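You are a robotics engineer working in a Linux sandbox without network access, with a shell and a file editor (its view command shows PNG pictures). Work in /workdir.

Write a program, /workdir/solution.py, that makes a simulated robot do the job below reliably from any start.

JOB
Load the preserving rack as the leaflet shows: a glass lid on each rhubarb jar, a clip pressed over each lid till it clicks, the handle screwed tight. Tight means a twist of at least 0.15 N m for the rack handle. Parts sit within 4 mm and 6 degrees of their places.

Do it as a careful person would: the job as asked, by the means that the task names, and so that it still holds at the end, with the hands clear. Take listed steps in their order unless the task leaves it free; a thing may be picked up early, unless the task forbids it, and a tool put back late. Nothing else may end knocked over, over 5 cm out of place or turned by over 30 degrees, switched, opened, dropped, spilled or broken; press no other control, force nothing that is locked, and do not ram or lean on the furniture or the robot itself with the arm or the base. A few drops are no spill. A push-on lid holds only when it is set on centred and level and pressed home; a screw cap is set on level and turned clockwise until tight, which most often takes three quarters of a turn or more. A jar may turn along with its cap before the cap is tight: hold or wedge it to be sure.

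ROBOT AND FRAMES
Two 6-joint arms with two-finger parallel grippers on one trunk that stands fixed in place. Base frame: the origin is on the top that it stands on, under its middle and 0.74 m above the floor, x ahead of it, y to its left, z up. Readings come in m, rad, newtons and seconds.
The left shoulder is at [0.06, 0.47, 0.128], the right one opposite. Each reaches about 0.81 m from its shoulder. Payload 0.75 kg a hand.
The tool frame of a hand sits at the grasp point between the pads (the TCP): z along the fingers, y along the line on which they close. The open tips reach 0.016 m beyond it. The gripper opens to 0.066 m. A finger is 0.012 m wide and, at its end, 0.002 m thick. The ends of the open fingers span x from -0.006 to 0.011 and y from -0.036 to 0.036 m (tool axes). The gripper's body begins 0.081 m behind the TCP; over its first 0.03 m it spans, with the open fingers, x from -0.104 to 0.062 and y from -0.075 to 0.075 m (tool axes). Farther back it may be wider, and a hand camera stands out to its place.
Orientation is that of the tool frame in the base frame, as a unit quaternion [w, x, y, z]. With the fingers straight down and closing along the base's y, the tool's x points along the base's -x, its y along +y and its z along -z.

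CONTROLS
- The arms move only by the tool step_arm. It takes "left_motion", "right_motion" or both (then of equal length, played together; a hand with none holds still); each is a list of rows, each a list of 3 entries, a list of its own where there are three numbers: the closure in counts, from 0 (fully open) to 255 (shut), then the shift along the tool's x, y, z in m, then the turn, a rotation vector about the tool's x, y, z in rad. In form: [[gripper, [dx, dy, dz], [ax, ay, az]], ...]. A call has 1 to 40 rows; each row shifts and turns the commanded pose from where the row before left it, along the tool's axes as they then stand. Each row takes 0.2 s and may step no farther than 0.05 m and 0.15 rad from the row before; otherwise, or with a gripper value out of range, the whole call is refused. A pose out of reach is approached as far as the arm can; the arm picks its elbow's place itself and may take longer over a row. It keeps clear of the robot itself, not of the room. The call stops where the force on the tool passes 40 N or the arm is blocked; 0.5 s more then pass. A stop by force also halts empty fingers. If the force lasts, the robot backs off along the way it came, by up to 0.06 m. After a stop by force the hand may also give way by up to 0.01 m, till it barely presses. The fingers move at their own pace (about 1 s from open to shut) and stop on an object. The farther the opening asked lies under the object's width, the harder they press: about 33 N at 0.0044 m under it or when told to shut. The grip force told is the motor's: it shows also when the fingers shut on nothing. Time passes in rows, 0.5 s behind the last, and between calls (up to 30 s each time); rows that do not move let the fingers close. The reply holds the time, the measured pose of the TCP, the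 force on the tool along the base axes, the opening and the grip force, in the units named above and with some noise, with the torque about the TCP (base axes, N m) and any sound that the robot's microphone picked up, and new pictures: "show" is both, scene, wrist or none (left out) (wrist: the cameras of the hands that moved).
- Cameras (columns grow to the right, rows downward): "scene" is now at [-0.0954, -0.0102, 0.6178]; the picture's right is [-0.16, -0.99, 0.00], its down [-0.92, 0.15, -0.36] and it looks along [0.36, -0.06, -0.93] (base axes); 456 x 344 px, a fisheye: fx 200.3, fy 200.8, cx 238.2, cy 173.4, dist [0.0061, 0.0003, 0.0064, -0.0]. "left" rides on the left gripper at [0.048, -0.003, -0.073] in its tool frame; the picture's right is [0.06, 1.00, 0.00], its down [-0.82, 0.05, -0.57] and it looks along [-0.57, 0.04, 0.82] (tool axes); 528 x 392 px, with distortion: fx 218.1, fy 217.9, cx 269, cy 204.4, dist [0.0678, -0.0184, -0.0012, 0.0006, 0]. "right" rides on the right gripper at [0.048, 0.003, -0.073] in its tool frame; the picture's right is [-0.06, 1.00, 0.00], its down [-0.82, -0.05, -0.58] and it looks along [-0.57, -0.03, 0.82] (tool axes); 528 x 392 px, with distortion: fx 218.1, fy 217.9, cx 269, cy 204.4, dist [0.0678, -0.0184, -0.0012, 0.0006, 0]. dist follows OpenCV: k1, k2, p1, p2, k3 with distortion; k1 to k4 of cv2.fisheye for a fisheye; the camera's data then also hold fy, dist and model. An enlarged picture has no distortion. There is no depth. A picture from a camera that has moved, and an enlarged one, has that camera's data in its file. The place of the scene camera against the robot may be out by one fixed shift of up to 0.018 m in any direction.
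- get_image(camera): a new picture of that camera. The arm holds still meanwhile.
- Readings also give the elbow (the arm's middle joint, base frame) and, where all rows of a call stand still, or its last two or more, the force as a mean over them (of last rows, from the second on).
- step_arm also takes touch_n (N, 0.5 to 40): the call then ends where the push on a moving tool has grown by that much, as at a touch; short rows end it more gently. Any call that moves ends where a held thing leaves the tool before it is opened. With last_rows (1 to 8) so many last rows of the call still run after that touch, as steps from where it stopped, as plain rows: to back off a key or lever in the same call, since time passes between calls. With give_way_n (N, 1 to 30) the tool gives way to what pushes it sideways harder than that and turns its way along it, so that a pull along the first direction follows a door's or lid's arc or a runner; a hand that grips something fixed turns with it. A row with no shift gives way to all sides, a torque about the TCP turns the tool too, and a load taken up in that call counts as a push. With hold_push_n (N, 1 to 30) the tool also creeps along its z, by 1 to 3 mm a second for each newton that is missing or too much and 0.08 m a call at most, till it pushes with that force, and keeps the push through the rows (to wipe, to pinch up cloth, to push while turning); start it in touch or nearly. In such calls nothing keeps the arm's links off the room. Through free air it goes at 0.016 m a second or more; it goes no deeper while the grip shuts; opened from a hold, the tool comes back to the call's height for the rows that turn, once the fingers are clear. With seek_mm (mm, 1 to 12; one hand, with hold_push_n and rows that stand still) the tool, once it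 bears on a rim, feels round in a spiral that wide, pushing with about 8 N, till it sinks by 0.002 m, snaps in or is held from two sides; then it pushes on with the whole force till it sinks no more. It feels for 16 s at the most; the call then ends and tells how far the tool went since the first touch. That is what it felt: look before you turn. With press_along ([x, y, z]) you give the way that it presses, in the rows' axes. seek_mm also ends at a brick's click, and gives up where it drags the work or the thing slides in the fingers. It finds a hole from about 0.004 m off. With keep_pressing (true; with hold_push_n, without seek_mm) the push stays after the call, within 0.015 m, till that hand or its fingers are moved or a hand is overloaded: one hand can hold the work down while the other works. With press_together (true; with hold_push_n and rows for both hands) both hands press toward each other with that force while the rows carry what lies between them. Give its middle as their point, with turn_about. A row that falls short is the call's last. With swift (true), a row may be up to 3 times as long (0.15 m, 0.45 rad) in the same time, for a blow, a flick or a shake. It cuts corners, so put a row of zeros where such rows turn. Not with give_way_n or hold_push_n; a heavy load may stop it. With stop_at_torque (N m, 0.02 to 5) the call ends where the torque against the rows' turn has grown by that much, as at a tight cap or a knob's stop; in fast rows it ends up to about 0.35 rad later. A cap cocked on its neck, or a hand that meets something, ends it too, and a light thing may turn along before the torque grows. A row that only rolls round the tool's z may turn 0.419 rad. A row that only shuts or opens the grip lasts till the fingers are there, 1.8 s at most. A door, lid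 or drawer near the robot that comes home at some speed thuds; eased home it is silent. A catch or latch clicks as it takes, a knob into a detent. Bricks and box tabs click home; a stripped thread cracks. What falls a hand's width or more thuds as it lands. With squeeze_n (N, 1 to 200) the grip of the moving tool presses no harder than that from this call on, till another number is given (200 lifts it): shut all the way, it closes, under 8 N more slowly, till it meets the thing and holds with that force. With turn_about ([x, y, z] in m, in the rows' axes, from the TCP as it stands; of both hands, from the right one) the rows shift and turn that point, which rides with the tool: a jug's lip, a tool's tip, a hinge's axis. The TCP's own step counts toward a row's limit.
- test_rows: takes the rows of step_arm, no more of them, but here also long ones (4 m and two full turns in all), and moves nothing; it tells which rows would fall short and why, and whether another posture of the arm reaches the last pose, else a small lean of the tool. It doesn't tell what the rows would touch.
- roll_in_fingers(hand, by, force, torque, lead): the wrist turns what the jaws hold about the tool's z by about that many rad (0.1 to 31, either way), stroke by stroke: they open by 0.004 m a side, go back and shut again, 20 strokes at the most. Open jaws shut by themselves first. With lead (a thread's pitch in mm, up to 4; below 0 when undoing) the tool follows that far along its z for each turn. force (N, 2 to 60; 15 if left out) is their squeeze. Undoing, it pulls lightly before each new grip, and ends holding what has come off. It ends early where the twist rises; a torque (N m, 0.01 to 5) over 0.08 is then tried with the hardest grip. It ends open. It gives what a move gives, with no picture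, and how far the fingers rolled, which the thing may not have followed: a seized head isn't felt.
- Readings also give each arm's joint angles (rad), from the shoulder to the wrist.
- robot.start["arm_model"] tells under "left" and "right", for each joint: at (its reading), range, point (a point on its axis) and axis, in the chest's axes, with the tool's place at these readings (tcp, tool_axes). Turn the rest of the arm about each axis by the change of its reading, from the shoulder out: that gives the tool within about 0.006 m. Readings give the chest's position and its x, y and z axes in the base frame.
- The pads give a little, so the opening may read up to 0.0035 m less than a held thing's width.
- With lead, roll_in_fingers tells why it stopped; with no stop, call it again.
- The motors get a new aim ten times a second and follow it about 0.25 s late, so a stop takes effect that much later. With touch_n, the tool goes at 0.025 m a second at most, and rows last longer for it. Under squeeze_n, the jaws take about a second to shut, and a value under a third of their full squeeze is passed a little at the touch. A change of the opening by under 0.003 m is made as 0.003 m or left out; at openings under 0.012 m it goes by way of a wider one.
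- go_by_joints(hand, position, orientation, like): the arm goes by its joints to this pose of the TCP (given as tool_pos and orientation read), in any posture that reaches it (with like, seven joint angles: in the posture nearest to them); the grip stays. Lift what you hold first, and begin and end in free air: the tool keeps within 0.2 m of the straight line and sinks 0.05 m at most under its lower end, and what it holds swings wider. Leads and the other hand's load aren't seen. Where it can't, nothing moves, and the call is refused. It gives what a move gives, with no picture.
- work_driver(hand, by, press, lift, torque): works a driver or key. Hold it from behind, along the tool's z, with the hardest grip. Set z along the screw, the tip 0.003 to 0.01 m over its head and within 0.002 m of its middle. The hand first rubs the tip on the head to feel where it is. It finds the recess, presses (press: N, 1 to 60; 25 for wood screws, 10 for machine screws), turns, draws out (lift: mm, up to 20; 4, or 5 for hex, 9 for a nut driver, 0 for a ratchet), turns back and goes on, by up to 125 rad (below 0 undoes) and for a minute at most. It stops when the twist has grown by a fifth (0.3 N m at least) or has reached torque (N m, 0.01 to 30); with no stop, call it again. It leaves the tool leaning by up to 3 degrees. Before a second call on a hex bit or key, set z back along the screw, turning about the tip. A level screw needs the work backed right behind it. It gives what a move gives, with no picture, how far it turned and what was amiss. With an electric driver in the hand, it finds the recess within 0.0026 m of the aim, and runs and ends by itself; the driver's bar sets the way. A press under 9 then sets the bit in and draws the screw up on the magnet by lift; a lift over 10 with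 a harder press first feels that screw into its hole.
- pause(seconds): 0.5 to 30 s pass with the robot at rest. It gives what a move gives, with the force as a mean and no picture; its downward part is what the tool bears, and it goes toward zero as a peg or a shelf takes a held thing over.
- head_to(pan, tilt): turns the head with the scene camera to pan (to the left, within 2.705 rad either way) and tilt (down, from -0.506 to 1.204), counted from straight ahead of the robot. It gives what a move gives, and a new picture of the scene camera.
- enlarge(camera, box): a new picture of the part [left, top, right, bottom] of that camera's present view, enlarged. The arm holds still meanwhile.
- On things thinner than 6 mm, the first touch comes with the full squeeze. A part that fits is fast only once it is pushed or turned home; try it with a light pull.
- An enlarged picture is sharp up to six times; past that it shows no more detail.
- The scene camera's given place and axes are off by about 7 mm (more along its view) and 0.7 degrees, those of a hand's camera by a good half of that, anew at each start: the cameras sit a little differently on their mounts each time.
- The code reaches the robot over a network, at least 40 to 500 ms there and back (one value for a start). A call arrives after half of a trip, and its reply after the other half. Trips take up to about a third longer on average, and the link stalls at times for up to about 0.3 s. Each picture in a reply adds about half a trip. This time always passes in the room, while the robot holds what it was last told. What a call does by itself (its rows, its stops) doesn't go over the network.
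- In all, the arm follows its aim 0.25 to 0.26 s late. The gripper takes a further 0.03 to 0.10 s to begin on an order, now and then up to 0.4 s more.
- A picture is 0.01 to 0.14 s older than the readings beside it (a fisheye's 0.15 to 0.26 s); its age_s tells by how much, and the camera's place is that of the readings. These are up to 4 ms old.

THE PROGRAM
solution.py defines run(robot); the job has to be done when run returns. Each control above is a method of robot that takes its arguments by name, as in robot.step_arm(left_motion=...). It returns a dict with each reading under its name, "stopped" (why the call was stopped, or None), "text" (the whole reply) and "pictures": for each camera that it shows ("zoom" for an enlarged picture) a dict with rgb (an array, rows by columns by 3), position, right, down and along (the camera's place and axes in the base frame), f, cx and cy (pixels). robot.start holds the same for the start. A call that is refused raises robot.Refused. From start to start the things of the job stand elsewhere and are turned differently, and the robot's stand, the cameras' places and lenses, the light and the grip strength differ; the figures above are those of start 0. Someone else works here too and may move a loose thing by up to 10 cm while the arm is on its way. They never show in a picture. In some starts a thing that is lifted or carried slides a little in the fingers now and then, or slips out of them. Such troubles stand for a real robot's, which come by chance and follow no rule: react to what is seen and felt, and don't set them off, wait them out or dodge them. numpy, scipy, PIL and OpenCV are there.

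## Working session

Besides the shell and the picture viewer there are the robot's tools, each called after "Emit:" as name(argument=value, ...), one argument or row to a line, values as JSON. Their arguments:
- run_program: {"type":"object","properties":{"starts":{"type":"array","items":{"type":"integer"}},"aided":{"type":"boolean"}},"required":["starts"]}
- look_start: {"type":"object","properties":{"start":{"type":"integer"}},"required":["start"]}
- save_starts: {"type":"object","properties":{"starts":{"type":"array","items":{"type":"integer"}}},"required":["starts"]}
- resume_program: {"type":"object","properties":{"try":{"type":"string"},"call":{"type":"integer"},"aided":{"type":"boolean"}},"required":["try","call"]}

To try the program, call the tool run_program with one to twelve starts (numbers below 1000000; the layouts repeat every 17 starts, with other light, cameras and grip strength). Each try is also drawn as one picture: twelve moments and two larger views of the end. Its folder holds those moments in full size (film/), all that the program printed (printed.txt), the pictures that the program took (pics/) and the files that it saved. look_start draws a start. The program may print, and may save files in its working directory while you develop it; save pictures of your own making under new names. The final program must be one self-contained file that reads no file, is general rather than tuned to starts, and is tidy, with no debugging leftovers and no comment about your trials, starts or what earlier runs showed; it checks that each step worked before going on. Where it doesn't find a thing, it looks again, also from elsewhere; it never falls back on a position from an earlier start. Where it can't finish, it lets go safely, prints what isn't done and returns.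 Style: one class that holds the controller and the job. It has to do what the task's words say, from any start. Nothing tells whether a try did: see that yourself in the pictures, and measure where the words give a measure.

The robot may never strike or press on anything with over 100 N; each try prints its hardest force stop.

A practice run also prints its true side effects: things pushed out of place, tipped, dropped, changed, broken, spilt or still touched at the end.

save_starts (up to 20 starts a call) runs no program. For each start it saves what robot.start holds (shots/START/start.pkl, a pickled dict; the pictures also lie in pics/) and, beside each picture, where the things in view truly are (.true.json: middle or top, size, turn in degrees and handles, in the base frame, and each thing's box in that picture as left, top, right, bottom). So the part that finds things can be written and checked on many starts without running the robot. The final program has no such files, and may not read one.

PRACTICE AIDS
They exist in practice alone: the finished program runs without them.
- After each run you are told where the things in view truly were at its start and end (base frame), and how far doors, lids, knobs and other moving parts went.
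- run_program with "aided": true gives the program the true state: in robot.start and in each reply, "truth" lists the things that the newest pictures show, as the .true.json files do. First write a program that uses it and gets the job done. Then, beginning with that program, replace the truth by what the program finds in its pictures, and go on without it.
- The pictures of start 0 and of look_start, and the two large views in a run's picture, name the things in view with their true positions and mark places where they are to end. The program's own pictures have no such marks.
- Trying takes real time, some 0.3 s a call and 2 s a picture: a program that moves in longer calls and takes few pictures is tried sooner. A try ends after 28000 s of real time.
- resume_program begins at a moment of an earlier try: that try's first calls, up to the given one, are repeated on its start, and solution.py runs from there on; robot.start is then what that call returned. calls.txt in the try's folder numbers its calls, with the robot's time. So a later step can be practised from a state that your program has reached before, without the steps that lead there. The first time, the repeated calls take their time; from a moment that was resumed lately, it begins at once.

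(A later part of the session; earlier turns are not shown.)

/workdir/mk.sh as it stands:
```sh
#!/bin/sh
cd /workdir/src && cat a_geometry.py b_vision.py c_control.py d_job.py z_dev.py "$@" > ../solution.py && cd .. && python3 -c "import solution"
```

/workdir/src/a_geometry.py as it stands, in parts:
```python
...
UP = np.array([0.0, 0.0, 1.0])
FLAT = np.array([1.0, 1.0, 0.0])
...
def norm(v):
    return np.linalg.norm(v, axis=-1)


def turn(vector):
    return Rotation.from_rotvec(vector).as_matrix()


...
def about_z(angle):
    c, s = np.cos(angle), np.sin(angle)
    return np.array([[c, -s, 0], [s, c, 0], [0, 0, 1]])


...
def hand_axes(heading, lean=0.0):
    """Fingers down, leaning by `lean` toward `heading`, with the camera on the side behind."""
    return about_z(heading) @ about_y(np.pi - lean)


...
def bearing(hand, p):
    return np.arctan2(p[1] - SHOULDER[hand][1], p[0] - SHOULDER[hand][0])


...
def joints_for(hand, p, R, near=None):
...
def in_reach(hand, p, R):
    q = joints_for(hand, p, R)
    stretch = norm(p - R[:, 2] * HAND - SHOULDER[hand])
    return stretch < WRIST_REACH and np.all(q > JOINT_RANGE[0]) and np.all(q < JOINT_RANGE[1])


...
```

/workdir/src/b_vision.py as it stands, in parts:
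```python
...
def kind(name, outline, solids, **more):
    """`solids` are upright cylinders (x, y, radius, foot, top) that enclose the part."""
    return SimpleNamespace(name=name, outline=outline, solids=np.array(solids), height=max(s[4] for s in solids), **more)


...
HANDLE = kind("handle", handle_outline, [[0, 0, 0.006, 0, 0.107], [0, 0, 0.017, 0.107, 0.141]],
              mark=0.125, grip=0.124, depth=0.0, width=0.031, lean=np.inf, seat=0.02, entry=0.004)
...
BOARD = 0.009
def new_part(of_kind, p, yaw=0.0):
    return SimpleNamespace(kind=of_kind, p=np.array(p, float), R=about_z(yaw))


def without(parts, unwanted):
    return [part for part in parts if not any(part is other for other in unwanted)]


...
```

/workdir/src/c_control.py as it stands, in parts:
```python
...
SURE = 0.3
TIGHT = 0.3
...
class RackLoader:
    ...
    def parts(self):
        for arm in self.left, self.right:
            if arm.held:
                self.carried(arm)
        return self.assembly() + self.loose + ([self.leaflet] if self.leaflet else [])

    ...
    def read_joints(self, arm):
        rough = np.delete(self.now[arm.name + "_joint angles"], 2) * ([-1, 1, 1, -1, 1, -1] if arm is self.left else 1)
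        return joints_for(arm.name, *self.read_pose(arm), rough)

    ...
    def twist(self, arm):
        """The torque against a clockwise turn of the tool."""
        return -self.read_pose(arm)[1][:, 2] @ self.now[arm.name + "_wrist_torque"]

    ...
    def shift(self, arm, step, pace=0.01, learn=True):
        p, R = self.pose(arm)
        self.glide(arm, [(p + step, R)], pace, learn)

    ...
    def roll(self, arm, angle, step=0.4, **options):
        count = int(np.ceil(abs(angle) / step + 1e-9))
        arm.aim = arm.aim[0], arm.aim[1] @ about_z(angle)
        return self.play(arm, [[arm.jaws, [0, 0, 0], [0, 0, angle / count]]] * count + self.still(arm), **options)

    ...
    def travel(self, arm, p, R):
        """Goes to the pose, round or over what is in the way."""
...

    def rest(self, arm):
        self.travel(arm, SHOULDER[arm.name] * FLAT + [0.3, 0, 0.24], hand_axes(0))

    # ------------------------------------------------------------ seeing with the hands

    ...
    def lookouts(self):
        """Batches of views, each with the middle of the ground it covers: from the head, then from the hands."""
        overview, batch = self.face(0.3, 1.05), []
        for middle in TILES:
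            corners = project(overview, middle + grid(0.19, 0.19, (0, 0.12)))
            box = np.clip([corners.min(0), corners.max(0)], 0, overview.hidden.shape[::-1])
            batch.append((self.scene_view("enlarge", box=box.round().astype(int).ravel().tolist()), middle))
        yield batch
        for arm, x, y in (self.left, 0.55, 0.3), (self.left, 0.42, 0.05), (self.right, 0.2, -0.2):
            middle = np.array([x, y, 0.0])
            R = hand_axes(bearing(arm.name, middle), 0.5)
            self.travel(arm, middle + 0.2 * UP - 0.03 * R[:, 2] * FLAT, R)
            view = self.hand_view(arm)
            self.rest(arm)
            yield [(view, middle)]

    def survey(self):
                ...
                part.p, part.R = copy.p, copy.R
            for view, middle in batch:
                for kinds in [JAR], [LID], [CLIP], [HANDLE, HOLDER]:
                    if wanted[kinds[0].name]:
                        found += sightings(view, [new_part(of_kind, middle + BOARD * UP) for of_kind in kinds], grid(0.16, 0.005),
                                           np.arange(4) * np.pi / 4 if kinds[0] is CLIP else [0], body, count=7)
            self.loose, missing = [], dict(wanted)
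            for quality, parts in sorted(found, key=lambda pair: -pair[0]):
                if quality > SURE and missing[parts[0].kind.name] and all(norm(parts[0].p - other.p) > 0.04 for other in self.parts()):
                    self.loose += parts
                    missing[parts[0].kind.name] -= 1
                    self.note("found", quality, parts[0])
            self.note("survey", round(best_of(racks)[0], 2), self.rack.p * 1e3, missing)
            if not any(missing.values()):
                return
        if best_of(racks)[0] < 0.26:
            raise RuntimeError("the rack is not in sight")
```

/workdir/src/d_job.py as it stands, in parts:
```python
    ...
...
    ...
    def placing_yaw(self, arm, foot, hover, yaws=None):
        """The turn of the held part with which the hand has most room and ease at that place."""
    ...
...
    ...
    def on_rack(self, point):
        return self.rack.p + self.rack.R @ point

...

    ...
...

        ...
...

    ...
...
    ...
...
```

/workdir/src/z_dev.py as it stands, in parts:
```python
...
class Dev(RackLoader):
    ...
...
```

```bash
                    options.append((lean + 0.15 * abs(wrap(heading - toward)) + 60 * max(jam, 0), R))
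                    break
        return min(options, key=lambda option: option[0])

    def reach_for(self, arm, part):
        """Brings the open fingers round the part, looking twice on the way."""
        of_kind = part.kind
        above = of_kind.height - of_kind.grip + 0.024 - of_kind.depth
        cost, R = self.grasp_axes(arm, part)
        if cost == np.inf:
            raise RuntimeError(f"the {of_kind.name} is out of reach")
        self.travel(arm, self.grasp_point(part, R) - R[:, 2] * (above + 0.04), R)
        view = self.hand_view(arm)
        self.locate_group(view, part)
        self.locate(arm, view, [part], part.p + UP * of_kind.mark, 0.016, SURE)
        R = self.grasp_axes(arm, part)[1]
        self.glide(arm, [(self.grasp_point(part, R) - R[:, 2] * above, R)], 0.015)
        self.locate(arm, self.hand_view(arm), [part], part.p + UP * of_kind.mark, 0.006, SURE)
        if of_kind is CLIP:
            self.grip(arm, 0.036)
        R = self.grasp_axes(arm, part)[1]
        pads, goal = UP * of_kind.depth, part.p + UP * of_kind.grip
        self.glide(arm, [(self.grasp_point(part, R) - R[:, 2] * above * 0.7, R)], 0.008)
        self.steer(arm, pads, goal - R[:, 2] * above * 0.7, 0.001, 0.004)
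        self.steer(arm, pads, goal, 0.001, 0.0012)

    def shut_on(self, arm, part):
        self.grip(arm, 0)
        self.note("grip", part.kind.name, round(self.opening(arm), 4), np.degrees(tilt_of(-self.pose(arm)[1])).round())
        if abs(self.opening(arm) - part.kind.width) > min(0.005, part.kind.width / 2):
            raise RuntimeError(f"the fingers missed the {part.kind.name}")

    def pick(self, arm, part):
        self.reach_for(arm, part)
        p, R = self.pose(arm)
        self.shut_on(arm, part)
        slide = R[:, 1] * (R[:, 1] @ (p - part.p - UP * part.kind.grip))
        arm.held, part.grasp = part, (R.T @ (part.p + slide - p), R.T @ part.R)
        self.shift(arm, UP * (0.052 if part.kind is HANDLE else 0.016), 0.006)
        self.locate_held(arm, self.hand_view(arm))

    def let_go(self, arm):
        """Opens the fingers and draws them back."""
        narrow = self.opening(arm) < 0.04
        if arm.held:
            self.carried(arm).R = about_z(yaw_of(arm.held.R))
        arm.held = None
        self.grip(arm, self.opening(arm) + 0.017 if narrow else FULL_OPENING)
        self.shift(arm, -self.pose(arm)[1][:, 2] * 0.045)
        if narrow:
            self.grip(arm, FULL_OPENING)

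    @staticmethod
    def holding_pose(arm, foot, yaw):
        """The pose of the tool that has the held part upright at that place."""
        p, R = arm.held.grasp
        R = about_z(yaw) @ R.T
        return foot - R @ p, R

    def placing_yaw(self, arm, foot, hover, yaws=None):
        """The turn of the held part with which the hand has most room and ease at that place."""
        obstacles, options = self.obstacles(), []
        for yaw in np.radians(np.arange(0, 360, 10)) if yaws is None else yaws:
            p, R = self.holding_pose(arm, foot, yaw)
            jam = self.intrusion(p + gripper_points(FULL_OPENING)[4:] @ R.T, obstacles, 0.006) + 0.006
            twist = wrap(heading_of(R) - bearing(arm.name, foot))
            wrist_straight = max(0.45 - joints_for(arm.name, p, R)[4], 0)
            far = sum(not in_reach(arm.name, p + height * UP, R) for height in (0, hover))
            options.append((abs(twist) + 200 * max(jam, 0) + 4 * wrist_straight + 10 * far, yaw))
        return min(options)[1]

    def lower(self, arm, z, doubt):
        """Lowers the held part in steps until it bears on something; returns how far over z that is."""
        p, R = self.pose(arm)
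        over = self.carried(arm).p[2] - z
        while over > -doubt:
            step = np.clip(over - doubt, 0.003, 0.008)
            self.glide(arm, [(p * FLAT + UP * (self.pose(arm)[0][2] - step), R)], 0.004, learn=False)
            before, over = over, self.carried(arm).p[2] - z
            if before - over < 0.3 * step:
                break
        self.note("lowered", round(over * 1e3, 1))
        return over

    def free_spots(self, part):
        """Places on the part's own board from which others have been taken."""
        others = self.obstacles(but=part)
        return [spot for spot in self.vacated if np.all(norm(others[:, :2] - spot[:2]) > others[:, 2] + 0.045)]

    def put_down(self, arm, spot):
        self.travel(arm, *self.holding_pose(arm, spot + 0.02 * UP, self.placing_yaw(arm, spot, 0.02)))
        self.locate_held(arm, self.hand_view(arm))
        self.lower(arm, spot[2], 0.012)
        self.let_go(arm)

    def bring_near(self, part):
        """Moves a part that is too far for the left hand's upright grasp to a nearer place."""
        spots = [spot for spot in self.free_spots(part) if norm(spot - part.p) < 0.3 and
                 norm(spot - SHOULDER["left"]) < norm(part.p - SHOULDER["left"]) - 0.02]
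        if spots:
            arm = min((self.left, self.right), key=lambda arm: self.grasp_axes(arm, part)[0])
            if arm is self.right:
                self.rest(self.left)
            self.pick(arm, part)
            self.put_down(arm, min(spots, key=lambda spot: norm(spot - SHOULDER["left"])))
            if arm is self.right:
                self.rest(arm)

    def take(self, of_kind):
        """Picks up the handiest loose part of the kind with the left hand."""
        parts = [part for part in self.loose if part.kind is of_kind]
        if not parts:
            raise RuntimeError(f"no {of_kind.name} is in sight")
        part = min(parts, key=lambda part: self.grasp_axes(self.left, part)[0] + norm(part.p - SHOULDER["left"]))
        if self.grasp_axes(self.left, part)[0] > of_kind.lean:
            self.bring_near(part)
        self.pick(self.left, part)
        if of_kind is not HANDLE:
            self.vacated.append(part.p * FLAT + BOARD * UP)

    # ------------------------------------------------------------ loading the rack

    def on_rack(self, point):
        return self.rack.p + self.rack.R @ point

    def seat(self, slot, of_kind):
        """Where the foot of the slot's next part belongs."""
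        middle = slot.parts[-1].p if slot.parts else self.on_rack(slot.point)
        return middle * FLAT + UP * (self.rack.p[2] + of_kind.seat + 0.0015)

    def look_at_rack(self, point=np.zeros(3)):
        arm = self.left
        height = max(part.p[2] + part.kind.height for part in self.assembly()) + 0.09
        place = self.on_rack(point) * FLAT + height * UP
        self.travel(arm, place, hand_axes(bearing(arm.name, place), 0.15))
        view = self.hand_view(arm)
        self.locate_rack(view, point + CUP_RIM * UP, 0.03)
        return view

    def seat_yaws(self, of_kind):
        """Clips lie along the rack; the handle is held so that the camera sees between the jars to its foot."""
        if of_kind is CLIP:
            return yaw_of(self.rack.R) + np.array([0, np.pi])
        if of_kind is HANDLE:
            return yaw_of(self.rack.R) - heading_of(self.left.held.grasp[1].T) + np.arange(4) * np.pi / 2

    def hover(self, slot):
        """Brings the held part just over its seat, looking at both."""
        arm, part = self.left, self.left.held
        of_kind = part.kind
        heights = (0.1, 0.05, 0.015, 0.004) if of_kind is HANDLE else (0.022, 0.016, 0.005)

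        def over_seat(height):
            return self.seat(slot, of_kind) + UP * (of_kind.entry + height)

        for _ in range(TRIES):
            yaw = self.placing_yaw(arm, over_seat(0), heights[0], self.seat_yaws(of_kind))
            self.travel(arm, *self.holding_pose(arm, over_seat(heights[0]), yaw))
            yaw -= yaw_of(self.rack.R)
            for height in heights[1:]:
                view = self.hand_view(arm)
                self.locate_held(arm, view)
                self.locate_rack(view, slot.point + UP * (of_kind.seat + of_kind.entry), 0.012 if height == heights[1] else 0)
                if norm((self.carried(arm).p - over_seat(0))[:2]) > 0.02:
                    break
                self.glide(arm, [self.holding_pose(arm, over_seat(height), yaw + yaw_of(self.rack.R))], 0.006)
                self.steer(arm, part.grasp[0], over_seat(height))
            else:
                return
        raise RuntimeError("the rack does not stay in its place")

    def press_clip(self):
        arm = self.left
        for force in (14, 22, 30):
            if not self.clicked:
                self.play(arm, self.still(arm, 10), hold_push_n=force, press_along=(self.pose(arm)[1].T @ -UP).tolist())
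                self.lose_aim(arm)
                self.note("pressed", force, self.clicked)
        return self.clicked

    def put(self, slot):
        """Puts the held part on its seat and lets go."""
        arm, of_kind = self.left, self.left.held.kind
        slot.tried, self.clicked = True, False
        for _ in range(TRIES):
            self.hover(slot)
            self.note("over", slot)
            over = self.lower(arm, self.seat(slot, of_kind)[2], 0.003)
            self.note("down", slot)
            if over < 0.005 and (of_kind is not CLIP or self.press_clip()):
                return self.let_go(arm)
            self.shift(arm, UP * (of_kind.entry + 0.012), 0.006)
        raise RuntimeError(f"the {of_kind.name} does not go home")

    def inspect(self, view, slot, part):
        """Looks for the part about the slot's seat; tells whether it is there, and whether it sits right."""
        part.p = self.seat(slot, part.kind)
        shift, spin, quality = self.fit(view, [part], part.p + UP * part.kind.mark, 0.01, 0.06)
        part.p, part.R = part.p + shift, about_z(yaw_of(spin)) @ part.R
        askew = abs(wrap(yaw_of(part.R) - yaw_of(self.rack.R), np.pi)) if part.kind is CLIP else 0
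        self.note("inspect", part, shift * 1e3, np.degrees([tilt_of(spin), askew]), round(quality, 2))
        return quality > 0.25, norm(shift[:2]) < 0.0045 and abs(shift[2]) < 0.004 and max(tilt_of(spin), askew) < 0.1

    def load(self, of_kind):
        """Puts one more part of the kind in its place, and checks that it sits there."""
        arm = self.left
        if of_kind is HANDLE:
            slot = self.stud
        else:
            source = np.mean([part.p for part in self.loose if part.kind is of_kind] or [self.rack.p], axis=0)
            slot = max(self.cups, key=lambda cup: (-len(cup.parts), cup.tried, norm(self.on_rack(cup.point) - source)))
        part, there, right = new_part(of_kind, self.seat(slot, of_kind), yaw_of(self.rack.R)), False, False
        if slot.tried:
            there, right = self.inspect(self.look_at_rack(slot.point), slot, part)
            right &= there and (of_kind is not CLIP or self.clicked)
        if not right:
            if there:
                self.loose.append(part)
                self.pick(arm, part)
            else:
                self.take(of_kind)
            part = arm.held
            self.put(slot)
            view = self.hand_view(arm)
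            self.locate_rack(view, slot.point + UP * of_kind.seat, 0)
            if not all(self.inspect(view, slot, part)):
                raise RuntimeError(f"the {of_kind.name} does not sit right")
        self.loose, slot.tried = without(self.loose, [part]), False
        slot.parts.append(part)

    def screw_handle(self):
        """Turns the handle clockwise, stroke by stroke, until it is tight."""
        arm, (handle,) = self.left, self.stud.parts
        R = hand_axes(bearing(arm.name, handle.p))
        self.travel(arm, self.grasp_point(handle, R) + 0.045 * UP, R)
        self.locate_rack(self.hand_view(arm), UP * HANDLE.grip, 0.01)
        knob = self.seat(SimpleNamespace(point=np.zeros(3), parts=[]), HANDLE) + UP * HANDLE.grip
        self.glide(arm, [(knob + 0.03 * UP, R)], 0.008)
        self.steer(arm, np.zeros(3), knob + 0.03 * UP)
        self.steer(arm, np.zeros(3), knob)
        turned = 0.0
        while turned < 50:
            self.grip(arm, 0.05)
            self.roll(arm, -2.6 - self.read_joints(arm)[5])
            self.shut_on(arm, handle)
            while self.twist(arm) < TIGHT and self.read_joints(arm)[5] < 2.4:
                before = self.read_joints(arm)[5]
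                if self.twist(arm) < 0.12:
                    self.roll(arm, 2.6 - before, 0.15, stop_at_torque=0.1)
                else:
                    self.roll(arm, 0.08)
                turned += self.read_joints(arm)[5] - before
                self.note("screw", round(turned, 2), round(self.twist(arm), 3), self.pose(arm)[0] * 1e3, self.now["left_ft_force"])
            if self.twist(arm) >= TIGHT:
                return self.let_go(arm)
        raise RuntimeError("the handle does not get tight")

    # ------------------------------------------------------------ the leaflet

    def find_leaflet(self):
        """Finds the leaflet, which may stand tipped back, round where it was last."""
        middle = self.leaflet.p * FLAT if self.leaflet else np.array([0.25, 0.3, 0.0])
        for aside, tilt in (0, 1.1), (0.5, 1.2), (-0.5, 0.95):
            view, found = self.face(0.65 * np.arctan2(middle[1], middle[0]) + aside, tilt), []
            for tip in 0, -0.17:
                guess = SimpleNamespace(kind=LEAFLET, p=middle + 0.015 * UP, R=turn([tip, 0, 0]))
                for _, (leaflet,) in sightings(view, [guess], grid(0.24, 0.015), np.radians(np.arange(-12, 97, 6)), count=4):
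                    for _ in range(3):
                        shift, spin, quality = track(view, visible_edges(view.eye, [leaflet], []), leaflet.p,
                                                     [0.02] * 3 + [0.07, 0.03, 0.05], axes=leaflet.R)
                        leaflet.p, leaflet.R = leaflet.p + shift, spin @ leaflet.R
                    found.append((quality, leaflet))
            quality, leaflet = best_of(found)
            self.note("leaflet", view, quality, leaflet)
            if quality > SURE:
                if tilt_of(leaflet.R) < 0.06:
                    leaflet.R = about_z(yaw_of(leaflet.R))
                drop = UP * (0.096 * np.sin(tilt_of(leaflet.R)) - leaflet.p[2])
                leaflet.p = leaflet.p + drop
                if not self.leaflet:
                    self.scene_shift, self.leaflet_home = drop, ((leaflet.p + 0.13 * leaflet.R[:, 2]) * FLAT, yaw_of(leaflet.R))
                self.leaflet = leaflet
                return
        raise RuntimeError("the leaflet is not in sight")

    def follow_lane(self, arm, p, R, height):
        """Takes the hand along the lane to where it holds the leaflet at that pose, or to a height above that."""
        self.fix_aim(arm)
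        start, end = self.pose(arm)[0][0] + 0.02, p[0]
        stops = [stop for stop in LANE if min(start, end) + 0.02 < stop[0][0] < max(start, end) - 0.02]
        poses = [(foot + axes @ RIDGE_GRASP + height * UP, axes @ RIDGE_AXES) for foot, axes in stops[::1 if start > end else -1] + [(p, R)]]
        path = self.raised_path(arm, poses)
        self.glide(arm, [(np.maximum(place, [-1, -1, poses[-1][0][2]]), axes) for place, axes in path] + poses[-1:], 0.022, learn=False)

    def move_leaflet(self, p, R):
        """Carries the leaflet by its ridge to that pose."""
        arm, leaflet = self.left, self.leaflet
        grasp = leaflet.p + leaflet.R @ RIDGE_GRASP, leaflet.R @ RIDGE_AXES
        self.follow_lane(arm, leaflet.p - 0.06 * grasp[1][:, 2], leaflet.R, 0)
        self.glide(arm, [grasp], 0.012, learn=False)
        self.shut_on(arm, leaflet)
        arm.held, leaflet.grasp = leaflet, (-RIDGE_AXES.T @ RIDGE_GRASP, RIDGE_AXES.T)
        self.shift(arm, 0.036 * UP, learn=False)
        self.follow_lane(arm, p, R, 0.04)
        self.lower(arm, 0.0, 0.008)
        self.let_go(arm)
        self.shift(arm, 0.03 * UP, learn=False)

    def park_leaflet(self):
        self.find_leaflet()
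        self.move_leaflet(*LANE[-1])
        self.follow_lane(self.left, *LANE[0], 0.08)
        self.rest(self.left)

    def leaflet_place(self):
        """The pose nearest to where the leaflet stood at which its foot is clear of everything."""
        home, yaw = self.leaflet_home
        obstacles = np.vstack([self.obstacles(but=self.leaflet), [*SHOULDER["left"][:2], 0.07, 0], [0, 0, 0.05, 0]])
        options = []
        for angle in 0, -0.15, 0.15, -0.3, 0.3:
            R, places = about_z(yaw + angle), home + grid(0.15, 0.004)
            local = (obstacles[:, :2] - places[:, None, :2]) @ R[:2, :2]
            room = (norm(np.maximum(np.abs(local) - [0.21, 0.096], 0)) - obstacles[:, 2]).min(1)
            cost = norm(places - home) + 0.04 * abs(angle) + 10 * np.maximum(0.012 - room, 0)
            options.append((-cost.min(), (places[cost.argmin()], R)))
        return best_of(options)[1]

    def return_leaflet(self):
        p, R = self.leaflet_place()
        self.note("place", (p - self.leaflet_home[0]) * 1e3, np.degrees(yaw_of(R) - self.leaflet_home[1]))
        self.find_leaflet()
        if norm(self.leaflet.p - p) > 0.025:
            self.move_leaflet(p, R)
            self.find_leaflet()
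        if norm(self.leaflet.p - p) > 0.025:
            raise RuntimeError("the leaflet is not back in its place")

    # ------------------------------------------------------------ the order of the steps

    def get_ready(self):
        for arm in self.left, self.right:
            self.fix_aim(arm)
            self.find_lens(arm)
        self.rest(self.right)
        p, R = self.pose(self.left)
        self.glide(self.left, [(p * FLAT + 0.34 * UP, R)])

    def take_stock(self):
        self.survey()
        self.look_at_rack()
        self.find_lens(self.left)
        self.look_at_rack()

    def free_hands(self):
        """Sets down what is held and takes the hands up, open."""
        for arm in self.left, self.right:
            if arm.held and arm.held.kind is not LEAFLET:
                self.shift(arm, 0.015 * UP, learn=False)
                spots = self.free_spots(arm.held)
                self.put_down(arm, min(spots, key=lambda spot: norm(spot - arm.held.p)))
            elif arm.held:
                self.lower(arm, 0.0, 0.008)
                self.let_go(arm)
            elif arm.jaws != OPEN or not arm.aim_known:
                self.let_go(arm)

    def start_afresh(self):
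        self.free_hands()
        self.rest(self.right)
        self.rest(self.left)
        self.survey()

    def attempt(self, step, recover):
        """Tries the step until it works, recovering between the tries; tells whether it did."""
        for count in range(TRIES):
            try:
                if count:
                    recover()
                step()
                return True
            except (RuntimeError, self.robot.Refused) as trouble:
                print(f"At {self.now['time_s']:.0f} s: {trouble}.")
                self.note("trouble", trouble)
        return False

    def run(self):
        steps = [("finding the parts", self.take_stock)]
        steps += [(f"{of_kind.name} {number}", partial(self.load, of_kind)) for of_kind in (JAR, LID, CLIP) for number in (1, 2, 3, 4)]
        steps += [("setting the handle on", partial(self.load, HANDLE)), ("screwing the handle tight", self.screw_handle)]
        if self.attempt(self.get_ready, self.free_hands) and self.attempt(self.park_leaflet, self.free_hands):
            while steps and self.attempt(steps[0][1], self.start_afresh):
                self.note("done", steps[0][0])
                steps.pop(0)
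        undone = [name for name, _ in steps]
        self.attempt(self.free_hands, self.free_hands)
        if self.leaflet and not self.attempt(self.return_leaflet, self.free_hands):
            undone.append("putting the leaflet back")
            self.attempt(self.free_hands, self.free_hands)
        print("Not done: " + ", ".join(undone) + "." if undone else "The rack is loaded and its handle is tight.")
E
python3 - <<'E'
p='/workdir/src/a_geometry.py'; s=open(p).read()
s=s.replace("from types import SimpleNamespace","from functools import partial\nfrom types import SimpleNamespace")
s=s.replace('''def between(start''','''def heading_of(R):
    return np.arctan2(-R[0, 1], R[1, 1])


def between(start''')
open(p,'w').write(s)
E
cat > src/z_dev.py <<'E'


import pickle, time, re, base64, zlib, io, traceback
np.set_printoptions(precision=1, suppress=True, linewidth=200)
NAMES = {'rhubarb jar': JAR, 'glass lid': LID, 'spring clip': CLIP, 'rack handle': HANDLE, 'preserving rack': RACK, 'preserving rack leaflet': LEAFLET}
KINDS = {k.name: k for k in list(globals().values()) if isinstance(k, SimpleNamespace) and hasattr(k, 'solids')}
def dumps(o):
    f = io.BytesIO(); P = type('P', (pickle.Pickler,), {'persistent_id': lambda s, x: x.name if isinstance(x, SimpleNamespace) and hasattr(x, 'solids') else None}); P(f).dump(o); return base64.b64encode(zlib.compress(f.getvalue())).decode()
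def loads(b): return type('U', (pickle.Unpickler,), {'persistent_load': lambda s, n: KINDS[n]})(io.BytesIO(zlib.decompress(base64.b64decode(b)))).load()
def draw(view, edges, scale=2):
    im = cv2.resize(((view.rgb[:, :, ::-1] / 255.) ** .75 * 255).astype(np.uint8), None, fx=scale, fy=scale, interpolation=cv2.INTER_CUBIC)
    u, _, ok = edge_pixels(view, edges[:, :3], edges[:, 3:6])
    for q, c in zip(u[ok], edges[ok, 6]): cv2.circle(im, tuple(int(z) for z in (q + .5) * scale), 1, [(0, 255, 255), (255, 0, 0), (0, 255, 0)][int(c)], -1)
    return im
class Dev(RackLoader):
    def __init__(s, robot):
        super().__init__(robot); s.log = []; s.marks = {}; s.text = open('notes.txt', 'w'); s.truth = robot.start.get('truth') or []; s.fits = []; s.last = None
    def call(s, control, **k):
        r = super().call(control, **k)
        if r.get('truth'): s.truth = r['truth']
        s.log.append((control, k, {a: b for a, b in r.items() if a != 'pictures'}, {c: {a: b for a, b in p.items() if a != 'rgb'} for c, p in r.get('pictures', {}).items()}))
        if r.get('stopped'): s.say('STOPPED', r['stopped'])
        for line in r['text'].split('\n'):
            if not re.match(r'(left|right)_|time_s|chest|head pan|(left|right) joints allow|taken|stops so far|stopped|[\d.]+ times', line): s.say('TEXT', line[:400])
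        return r
    def say(s, *a): print(len(s.log), *a, file=s.text, flush=True)
    def glide(s, arm, poses, *a, **k):
        p0 = s.pose(arm)[0]; super().glide(arm, poses, *a, **k); p, R = s.pose(arm); B = about_z(bearing(arm.name, p)).T
        s.say('  glide', arm.name[0], B @ (poses[-1][0] - p0) * 1e3, 'err', B @ (p - poses[-1][0]) * 1e3, 'trim', arm.trim * 1e3, 'F', np.array(s.now[arm.name + '_ft_force']))
    def note(s, what, *a):
        if what in ('locate', 'held'):
            view, edges, parts, shift, spin, q = a
            s.say(what, parts[0].kind.name, 'shift', shift * 1e3, 'turn', np.degrees(turn_of(spin)), 'q %.2f' % q, 'skew', np.degrees(turn_of(s.left.skew)))
            cv2.imwrite('v%03d_%s_%s.jpg' % (len(s.log), what, parts[0].kind.name), draw(view, edges), [1, 80])
            s.fits.append((len(s.log), what, view.eye.copy(), view.axes.copy(), [(p.kind.name, p.p.copy(), p.R.copy()) for p in parts], [(p.kind.name, p.p.copy(), p.R.copy()) for p in s.parts()], shift, spin, q, s.pose(s.left)))
        elif what == 'leaflet':
            view, q, P = a; s.say('leaflet q %.2f' % q, P.p * 1e3, np.degrees([yaw_of(P.R), tilt_of(P.R)]), s.true(P))
            cv2.imwrite('v%03d_leaflet.jpg' % len(s.log), draw(view, visible_edges(view.eye, [P], [])), [1, 80])
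        elif what == 'found': s.say('  found', a[1].kind.name, '%.2f' % a[0], a[1].p * 1e3)
        elif what in ('over', 'down'):
            arm = s.left; part = s.carried(arm)
            if part.kind is HANDLE:
                w = s.hand_view(arm); z = s.hand_view(arm, part.p, w); s.fits.append((len(s.log), 'zoom', z.eye.copy(), z.axes.copy(), [('handle', part.p.copy(), part.R.copy())], [(p.kind.name, p.p.copy(), p.R.copy()) for p in s.parts()], 0, 0, 0, s.pose(arm))); s.say('TRUE', s.true(part), s.true(s.rack))
            s.say(what, part.kind.name, (part.p - s.seat(a[0], part.kind)) * 1e3, 'tilt %.1f' % np.degrees(tilt_of(part.R)))
        elif what == 'inspect': s.say('inspect', a[0].kind.name, *a[1:], s.true(a[0]))
        elif what == 'done': s.play(s.left, s.still(s.left)); s.say('DONE', a[0], 't %.0f' % s.now['time_s']); s.mark(a[0])
        elif what == 'trouble': s.say('TROUBLE', a[0], [f.name for f in traceback.extract_tb(a[0].__traceback__)][1:])
        else: s.say(what, *a)
    def save(s): pickle.dump(s.log, open('log.pkl', 'wb')); pickle.dump(s.marks, open('marks.pkl', 'wb')); pickle.dump(s.fits, open('fits.pkl', 'wb'))
    def mark(s, name):
        s.marks[name] = (len(s.log), dumps({k: v for k, v in s.__dict__.items() if k not in ('robot', 'now', 'log', 'text', 'marks', 'truth', 'fits')}))
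    def restore(s, blob): s.__dict__.update(loads(blob))
    def true(s, part):
        T = [t for t in s.truth if NAMES.get(t['name']) is part.kind]
        if not T: return ''
        t = min(T, key=lambda t: norm(np.array(t['centre'][:2]) - part.p[:2])); return 'true %s foot %s yaw %s tilt %s' % (t['centre'][:2], t['foot_top_z'][0], t['yaw'], t['tilt'])
E
cat > src/t5.py <<'E'
def run(robot):
    s = Dev(robot)
    try: s.run()
    finally: s.save()
E
./mk.sh t5.py; python3 - <<'E'
import sys; sys.path.insert(0,'/workdir')
from solution import *
np.set_printoptions(precision=3)
down=unit(np.array([0,-.149,-.258])); X=np.eye(3)[0]
print(np.column_stack([X,np.cross(down,X),down])@about_y(.2)); print(RIDGE_AXES)
E
```

```text
[[ 0.98   0.     0.199]
 [ 0.099 -0.866 -0.49 ]
 [ 0.172  0.5   -0.849]]
[[ 0.98   0.     0.199]
 [ 0.099 -0.866 -0.49 ]
 [ 0.172  0.5   -0.849]]
```

```bash
cd /workdir; cat > tools/sub.py <<'E'
def sub(path, *pairs):
    path = '/workdir/src/' + path; s = open(path).read()
    for a, b in zip(pairs[::2], pairs[1::2]):
        assert s.count(a) == 1, (s.count(a), a)
        s = s.replace(a, b)
    open(path, 'w').write(s)
E
python3 - <<'E'
import sys; sys.path.insert(0,'/workdir/tools')
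from sub import sub
sub('c_control.py',
'''    def rest(self, arm):
''','''    def rest(self, arm):
        if abs(self.read_joints(arm)[5]) > 1.5:
            self.roll(arm, -self.read_joints(arm)[5])
''',
'''        for arm, x, y in (self.left, 0.55, 0.3), (self.left, 0.42, 0.05), (self.right, 0.2, -0.2):
            middle = np.array([x, y, 0.0])
            R = hand_axes(bearing(arm.name, middle), 0.5)
            self.travel(arm, middle + 0.2 * UP - 0.03 * R[:, 2] * FLAT, R)
''','''        for arm, x, y in (self.left, 0.6, 0.3), (self.left, 0.45, 0.05), (self.right, 0.2, -0.15):
            middle = np.array([x, y, 0.0])
            heading = bearing(arm.name, middle)
            self.travel(arm, middle + about_z(heading) @ [-0.09, 0, 0.22], hand_axes(heading, 0.1))
''',
'''                if quality > SURE and missing[parts[0].kind.name] and all(norm(parts[0].p - other.p) > 0.04 for other in self.parts()):
''','''                apart = norm(parts[0].p - self.rack.p) > 0.09 and all(norm(parts[0].p - other.p) > 0.04 for other in self.loose)
                if quality > SURE and apart and missing[parts[0].kind.name]:
''')
sub('d_job.py',
'''        arm.held, part.grasp = part, (R.T @ (part.p + slide - p), R.T @ part.R)
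''','''        arm.held, part.grasp = part, (R.T @ (part.p + slide - p), R.T @ part.R)
        if part.kind is not HANDLE and norm((part.p - self.rack.p)[:2]) > 0.12:
            self.vacated.append(part.p)
''',
'''        if of_kind is not HANDLE:
            self.vacated.append(part.p * FLAT + BOARD * UP)
''','',
'''        place = self.on_rack(point) * FLAT + height * UP
        self.travel(arm, place, hand_axes(bearing(arm.name, place), 0.15))
''','''        heading = bearing(arm.name, self.on_rack(point))
        self.travel(arm, self.on_rack(point) + about_z(heading) @ [-0.02, 0, height], hand_axes(heading, 0.1))
''',
"self.placing_yaw(arm, over_seat(0), heights[0], self.seat_yaws(of_kind))","self.placing_yaw(arm, self.seat(slot, of_kind), of_kind.entry + heights[0], self.seat_yaws(of_kind))",
"        knob = self.seat(SimpleNamespace(point=np.zeros(3), parts=[]), HANDLE) + UP * HANDLE.grip\n","        knob = self.on_rack(UP * (HANDLE.seat + HANDLE.grip))\n",
'''        turned = 0.0
''','''        turned = strained = 0.0
''',
"            while self.twist(arm) < TIGHT and self.read_joints(arm)[5] < 2.4:","            while self.twist(arm) < TIGHT and strained < 0.5 and self.read_joints(arm)[5] < 2.4:",
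'''                    self.roll(arm, 0.08)
''','''                    self.roll(arm, 0.08)
                    strained += 0.08 * (self.twist(arm) > 0.2)
''',
'''            if self.twist(arm) >= TIGHT:
                return self.let_go(arm)
''','''            if self.twist(arm) >= TIGHT or strained >= 0.5:
                self.let_go(arm)
                return self.rest(arm)
''',
'''                self.leaflet = leaflet
                return
''','''                if not self.leaflet or norm(leaflet.p - self.leaflet.p) > 0.03:
                    self.leaflet = leaflet
                return
''',
'''        self.lower(arm, 0.0, 0.008)
        self.let_go(arm)
        self.shift(arm, 0.03''','''        self.lower(arm, 0.003, 0.003)
        self.let_go(arm)
        self.shift(arm, 0.03''',
'''                self.lower(arm, 0.0, 0.008)
''','''                self.lower(arm, 0.003, 0.003)
''',
"min(spots, key=lambda spot: norm(spot - arm.held.p)))","min(spots or self.vacated, key=lambda spot: norm(spot - arm.held.p)))")
E
cat > tools/fake.py <<'E'
"""kinematic stand-in for the robot, to catch exceptions before a real try"""
import sys,pickle,copy,os,json,numpy as np
sys.path.insert(0,'/workdir'); import solution as S
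from scipy.spatial.transform import Rotation
class Fake:
    Refused=type('R',(Exception,),{})
    def __init__(s,n):
        s.start=pickle.load(open(f'/workdir/shots/{n}/start.pkl','rb')); s.start['truth']=json.load(open(f'/workdir/shots/{n}/pics/000_scene.true.json'))['things']; s.r=dict(s.start); s.P={}; s.t=0; s.screw=0
        for h in('left','right'):
            w,x,y,z=s.r[h+'_orientation']; s.P[h]=(np.array(s.r[h+'_tool_pos']),Rotation.from_quat([x,y,z,w]).as_matrix())
        s.P0=dict(s.P); s.bad=[]
    def reply(s,text=''):
        r=dict(s.r); r.update(stopped=None,text=text,pictures={},time_s=s.t); r['left_wrist_torque']=[0,0,np.clip(s.screw-24,.05,.6)]
        for h,(p,R) in s.P.items():
            x,y,z,w=Rotation.from_matrix(R).as_quat(); r[h+'_tool_pos']=p.tolist(); r[h+'_orientation']=[w,x,y,z]
            r[h+'_joint angles']=np.insert(S.joints_for(h,p,R)*([-1,1,1,-1,1,-1] if h=='left' else 1),2,0).tolist()
        return r
    def go_by_joints(s,hand,position,orientation): s.P[hand]=(np.array(position),s.P[hand][1]); return s.reply()
    def step_arm(s,**k):
        for h in s.P:
            for g,d,w in k.get(h+'_motion',[]):
                assert np.linalg.norm(d)<=.05 and (np.linalg.norm(w)<=.15 or not np.any(d) and abs(w[2])<=.419)
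                p,R=s.P[h]; s.P[h]=(p+R@d,R@S.turn(w)); s.r[h+"_opening"]=s.width if g==255 else .066*(1-g/255); s.t+=.2
                if g==255 and not np.any(d): s.screw+=w[2]
                if not S.in_reach(h,*s.P[h]): s.bad.append((round(s.t),h,s.P[h][0].round(2),S.joints_for(h,*s.P[h]).round(1)))
        s.t+=.7
        return s.reply('heard: snap' if 'hold_push_n' in k else '')
    def head_to(s,**k): return s.reply()
    def enlarge(s,camera,box): return dict(text="",stopped=None,pictures={"zoom":s.get_image(camera)['pictures'][camera]})
    def get_image(s,camera):
        pic=dict(s.start['pictures'][camera])
        if camera in s.P:
            p0,R0=s.P0[camera]; p,R=s.P[camera]; M=R@R0.T; pic['position']=p+M@(pic['position']-p0)
            for k in('right','down','along'): pic[k]=M@pic[k]
        return dict(text='',stopped=None,pictures={camera:pic})
if __name__=='__main__':
    os.makedirs('/tmp/fake',exist_ok=True); os.chdir('/tmp/fake'); C=S.RackLoader
    F=Fake(sys.argv[1]); F.width=.003; S.joint_lag=lambda h,q:(np.zeros(6),np.zeros(6))
    def wrapm(name,before=None,after=None):
        f=getattr(C,name)
        def g(s,*a,**k):
            x=before(s,*a) if before else None; r=f(s,*a,**k)
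            return after(s,x,r) if after else r
        setattr(C,name,g)
    wrapm('shut_on',lambda s,arm,part:setattr(F,'width',part.kind.width))
    wrapm('fit',None,lambda s,x,r:(np.zeros(3),np.eye(3),.5))
    def keep(s,*a): return [(p,p.p) for p in s.loose]
    def back(s,x,r):
        for p,v in x: p.p=v
    wrapm('locate_group',keep,back); wrapm('locate_held',lambda s,arm,v:(arm.held,arm.held.grasp),lambda s,x,r:setattr(x[0],'grasp',x[1]))
    N={'rhubarb jar':S.JAR,'glass lid':S.LID,'spring clip':S.CLIP,'rack handle':S.HANDLE,'preserving rack':S.RACK}
    def survey(s):
        P=[S.new_part(N[t['name']],[*t['centre'][:2],t['foot_top_z'][0]],np.radians(t['yaw'])) for t in F.start['truth'] if t['name'] in N]
        s.rack=[p for p in P if p.kind is S.RACK][0]; s.loose=S.without(P,[s.rack]); s.loose+=[S.new_part(S.HOLDER,p.p) for p in P if p.kind is S.HANDLE]
    if len(sys.argv)>2: wrapm('survey',None,lambda s,x,r:survey(s))
    else: C.survey=survey
    fl=C.find_leaflet; C.find_leaflet=lambda s: s.leaflet or fl(s)
    S.run(F); print('time',F.t,len(F.bad),'rows out of reach',F.bad[::max(1,len(F.bad)//8)])
E
./mk.sh t5.py; time python3 tools/fake.py 3 full; grep -E "DONE|survey|screw|place|leaflet" /tmp/fake/notes.txt | cut -c1-150
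```

```text
The rack is loaded and its handle is tight.
time 764.9000000000293 48 rows out of reach [(39, 'left', array([-0.2,  0.2,  0.3]), array([-2.7,  0.4,  0.9,  0.6,  2.1,  0.1])), (80, 'left', array([ 0.2, -0.1,  0.1]), array([-1.2,  0.8,  0.6,  0. ,  1.7,  0. ])), (109, 'left', array([ 0.2, -0.1,  0.1]), array([-1.4,  0.8,  0.7,  0. ,  1.6,  0. ])), (174, 'left', array([ 0.2, -0.1,  0.1]), array([-1.2,  0.8,  0.7,  0. ,  1.6,  0. ])), (242, 'left', array([ 0.2, -0.1,  0.1]), array([-1.2,  0.9,  0.5,  0. ,  1.8,  0. ])), (244, 'left', array([ 0.2, -0.1,  0.1]), array([-1.2,  0.8,  0.7,  0. ,  1.6,  0. ])), (375, 'left', array([0.6, 0.4, 0.1]), array([-0.1,  0.8,  0.7, -0.1,  1.6,  0.9])), (735, 'left', array([-0.2,  0.2,  0.3]), array([-2.6,  0.3,  0.9,  0.6,  2.1,  0.2]))]
8 leaflet q 0.50 [263.9 338.4  23. ] [36.7  0.9] true [0.257, 0.342] foot 0.0 yaw 37.0 tilt 0
11 grip leaflet 0.003 32.0
38 survey 0.31 [380.8 111.8  -2.8] {'jar': 0, 'lid': 4, 'clip': 0, 'handle': 0}
41 survey 0.31 [380.8 111.8  -2.8] {'jar': 0, 'lid': 1, 'clip': 0, 'handle': 0}
44 survey 0.31 [380.8 111.8  -2.8] {'jar': 0, 'lid': 0, 'clip': 0, 'handle': 0}
50 DONE finding the parts t 78
73 DONE jar 1 t 106
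96 DONE jar 2 t 135
144 DONE jar 3 t 200
193 DONE jar 4 t 267
215 DONE lid 1 t 293
237 DONE lid 2 t 320
259 DONE lid 3 t 345
281 DONE lid 4 t 371
309 DONE clip 1 t 409
363 DONE clip 2 t 474
417 DONE clip 3 t 538
471 DONE clip 4 t 604
500 DONE setting the handle on t 638
508 screw 5.2 0.05 [374. 111. 144.] [0.3, 0.9, -0.8]
512 screw 10.4 0.05 [374. 111. 144.] [0.3, 0.9, -0.8]
516 screw 15.6 0.05 [374. 111. 144.] [0.3, 0.9, -0.8]
520 screw 20.8 0.05 [374. 111. 144.] [0.3, 0.9, -0.8]
524 screw 26.0 0.6 [374. 111. 144.] [0.3, 0.9, -0.8]
530 DONE screwing the handle tight t 721
530 place [0. 0. 0.] 0.0
534 grip leaflet 0.003 32.0
real	1m16.176s
user	1m14.334s
sys	0m2.098s
```

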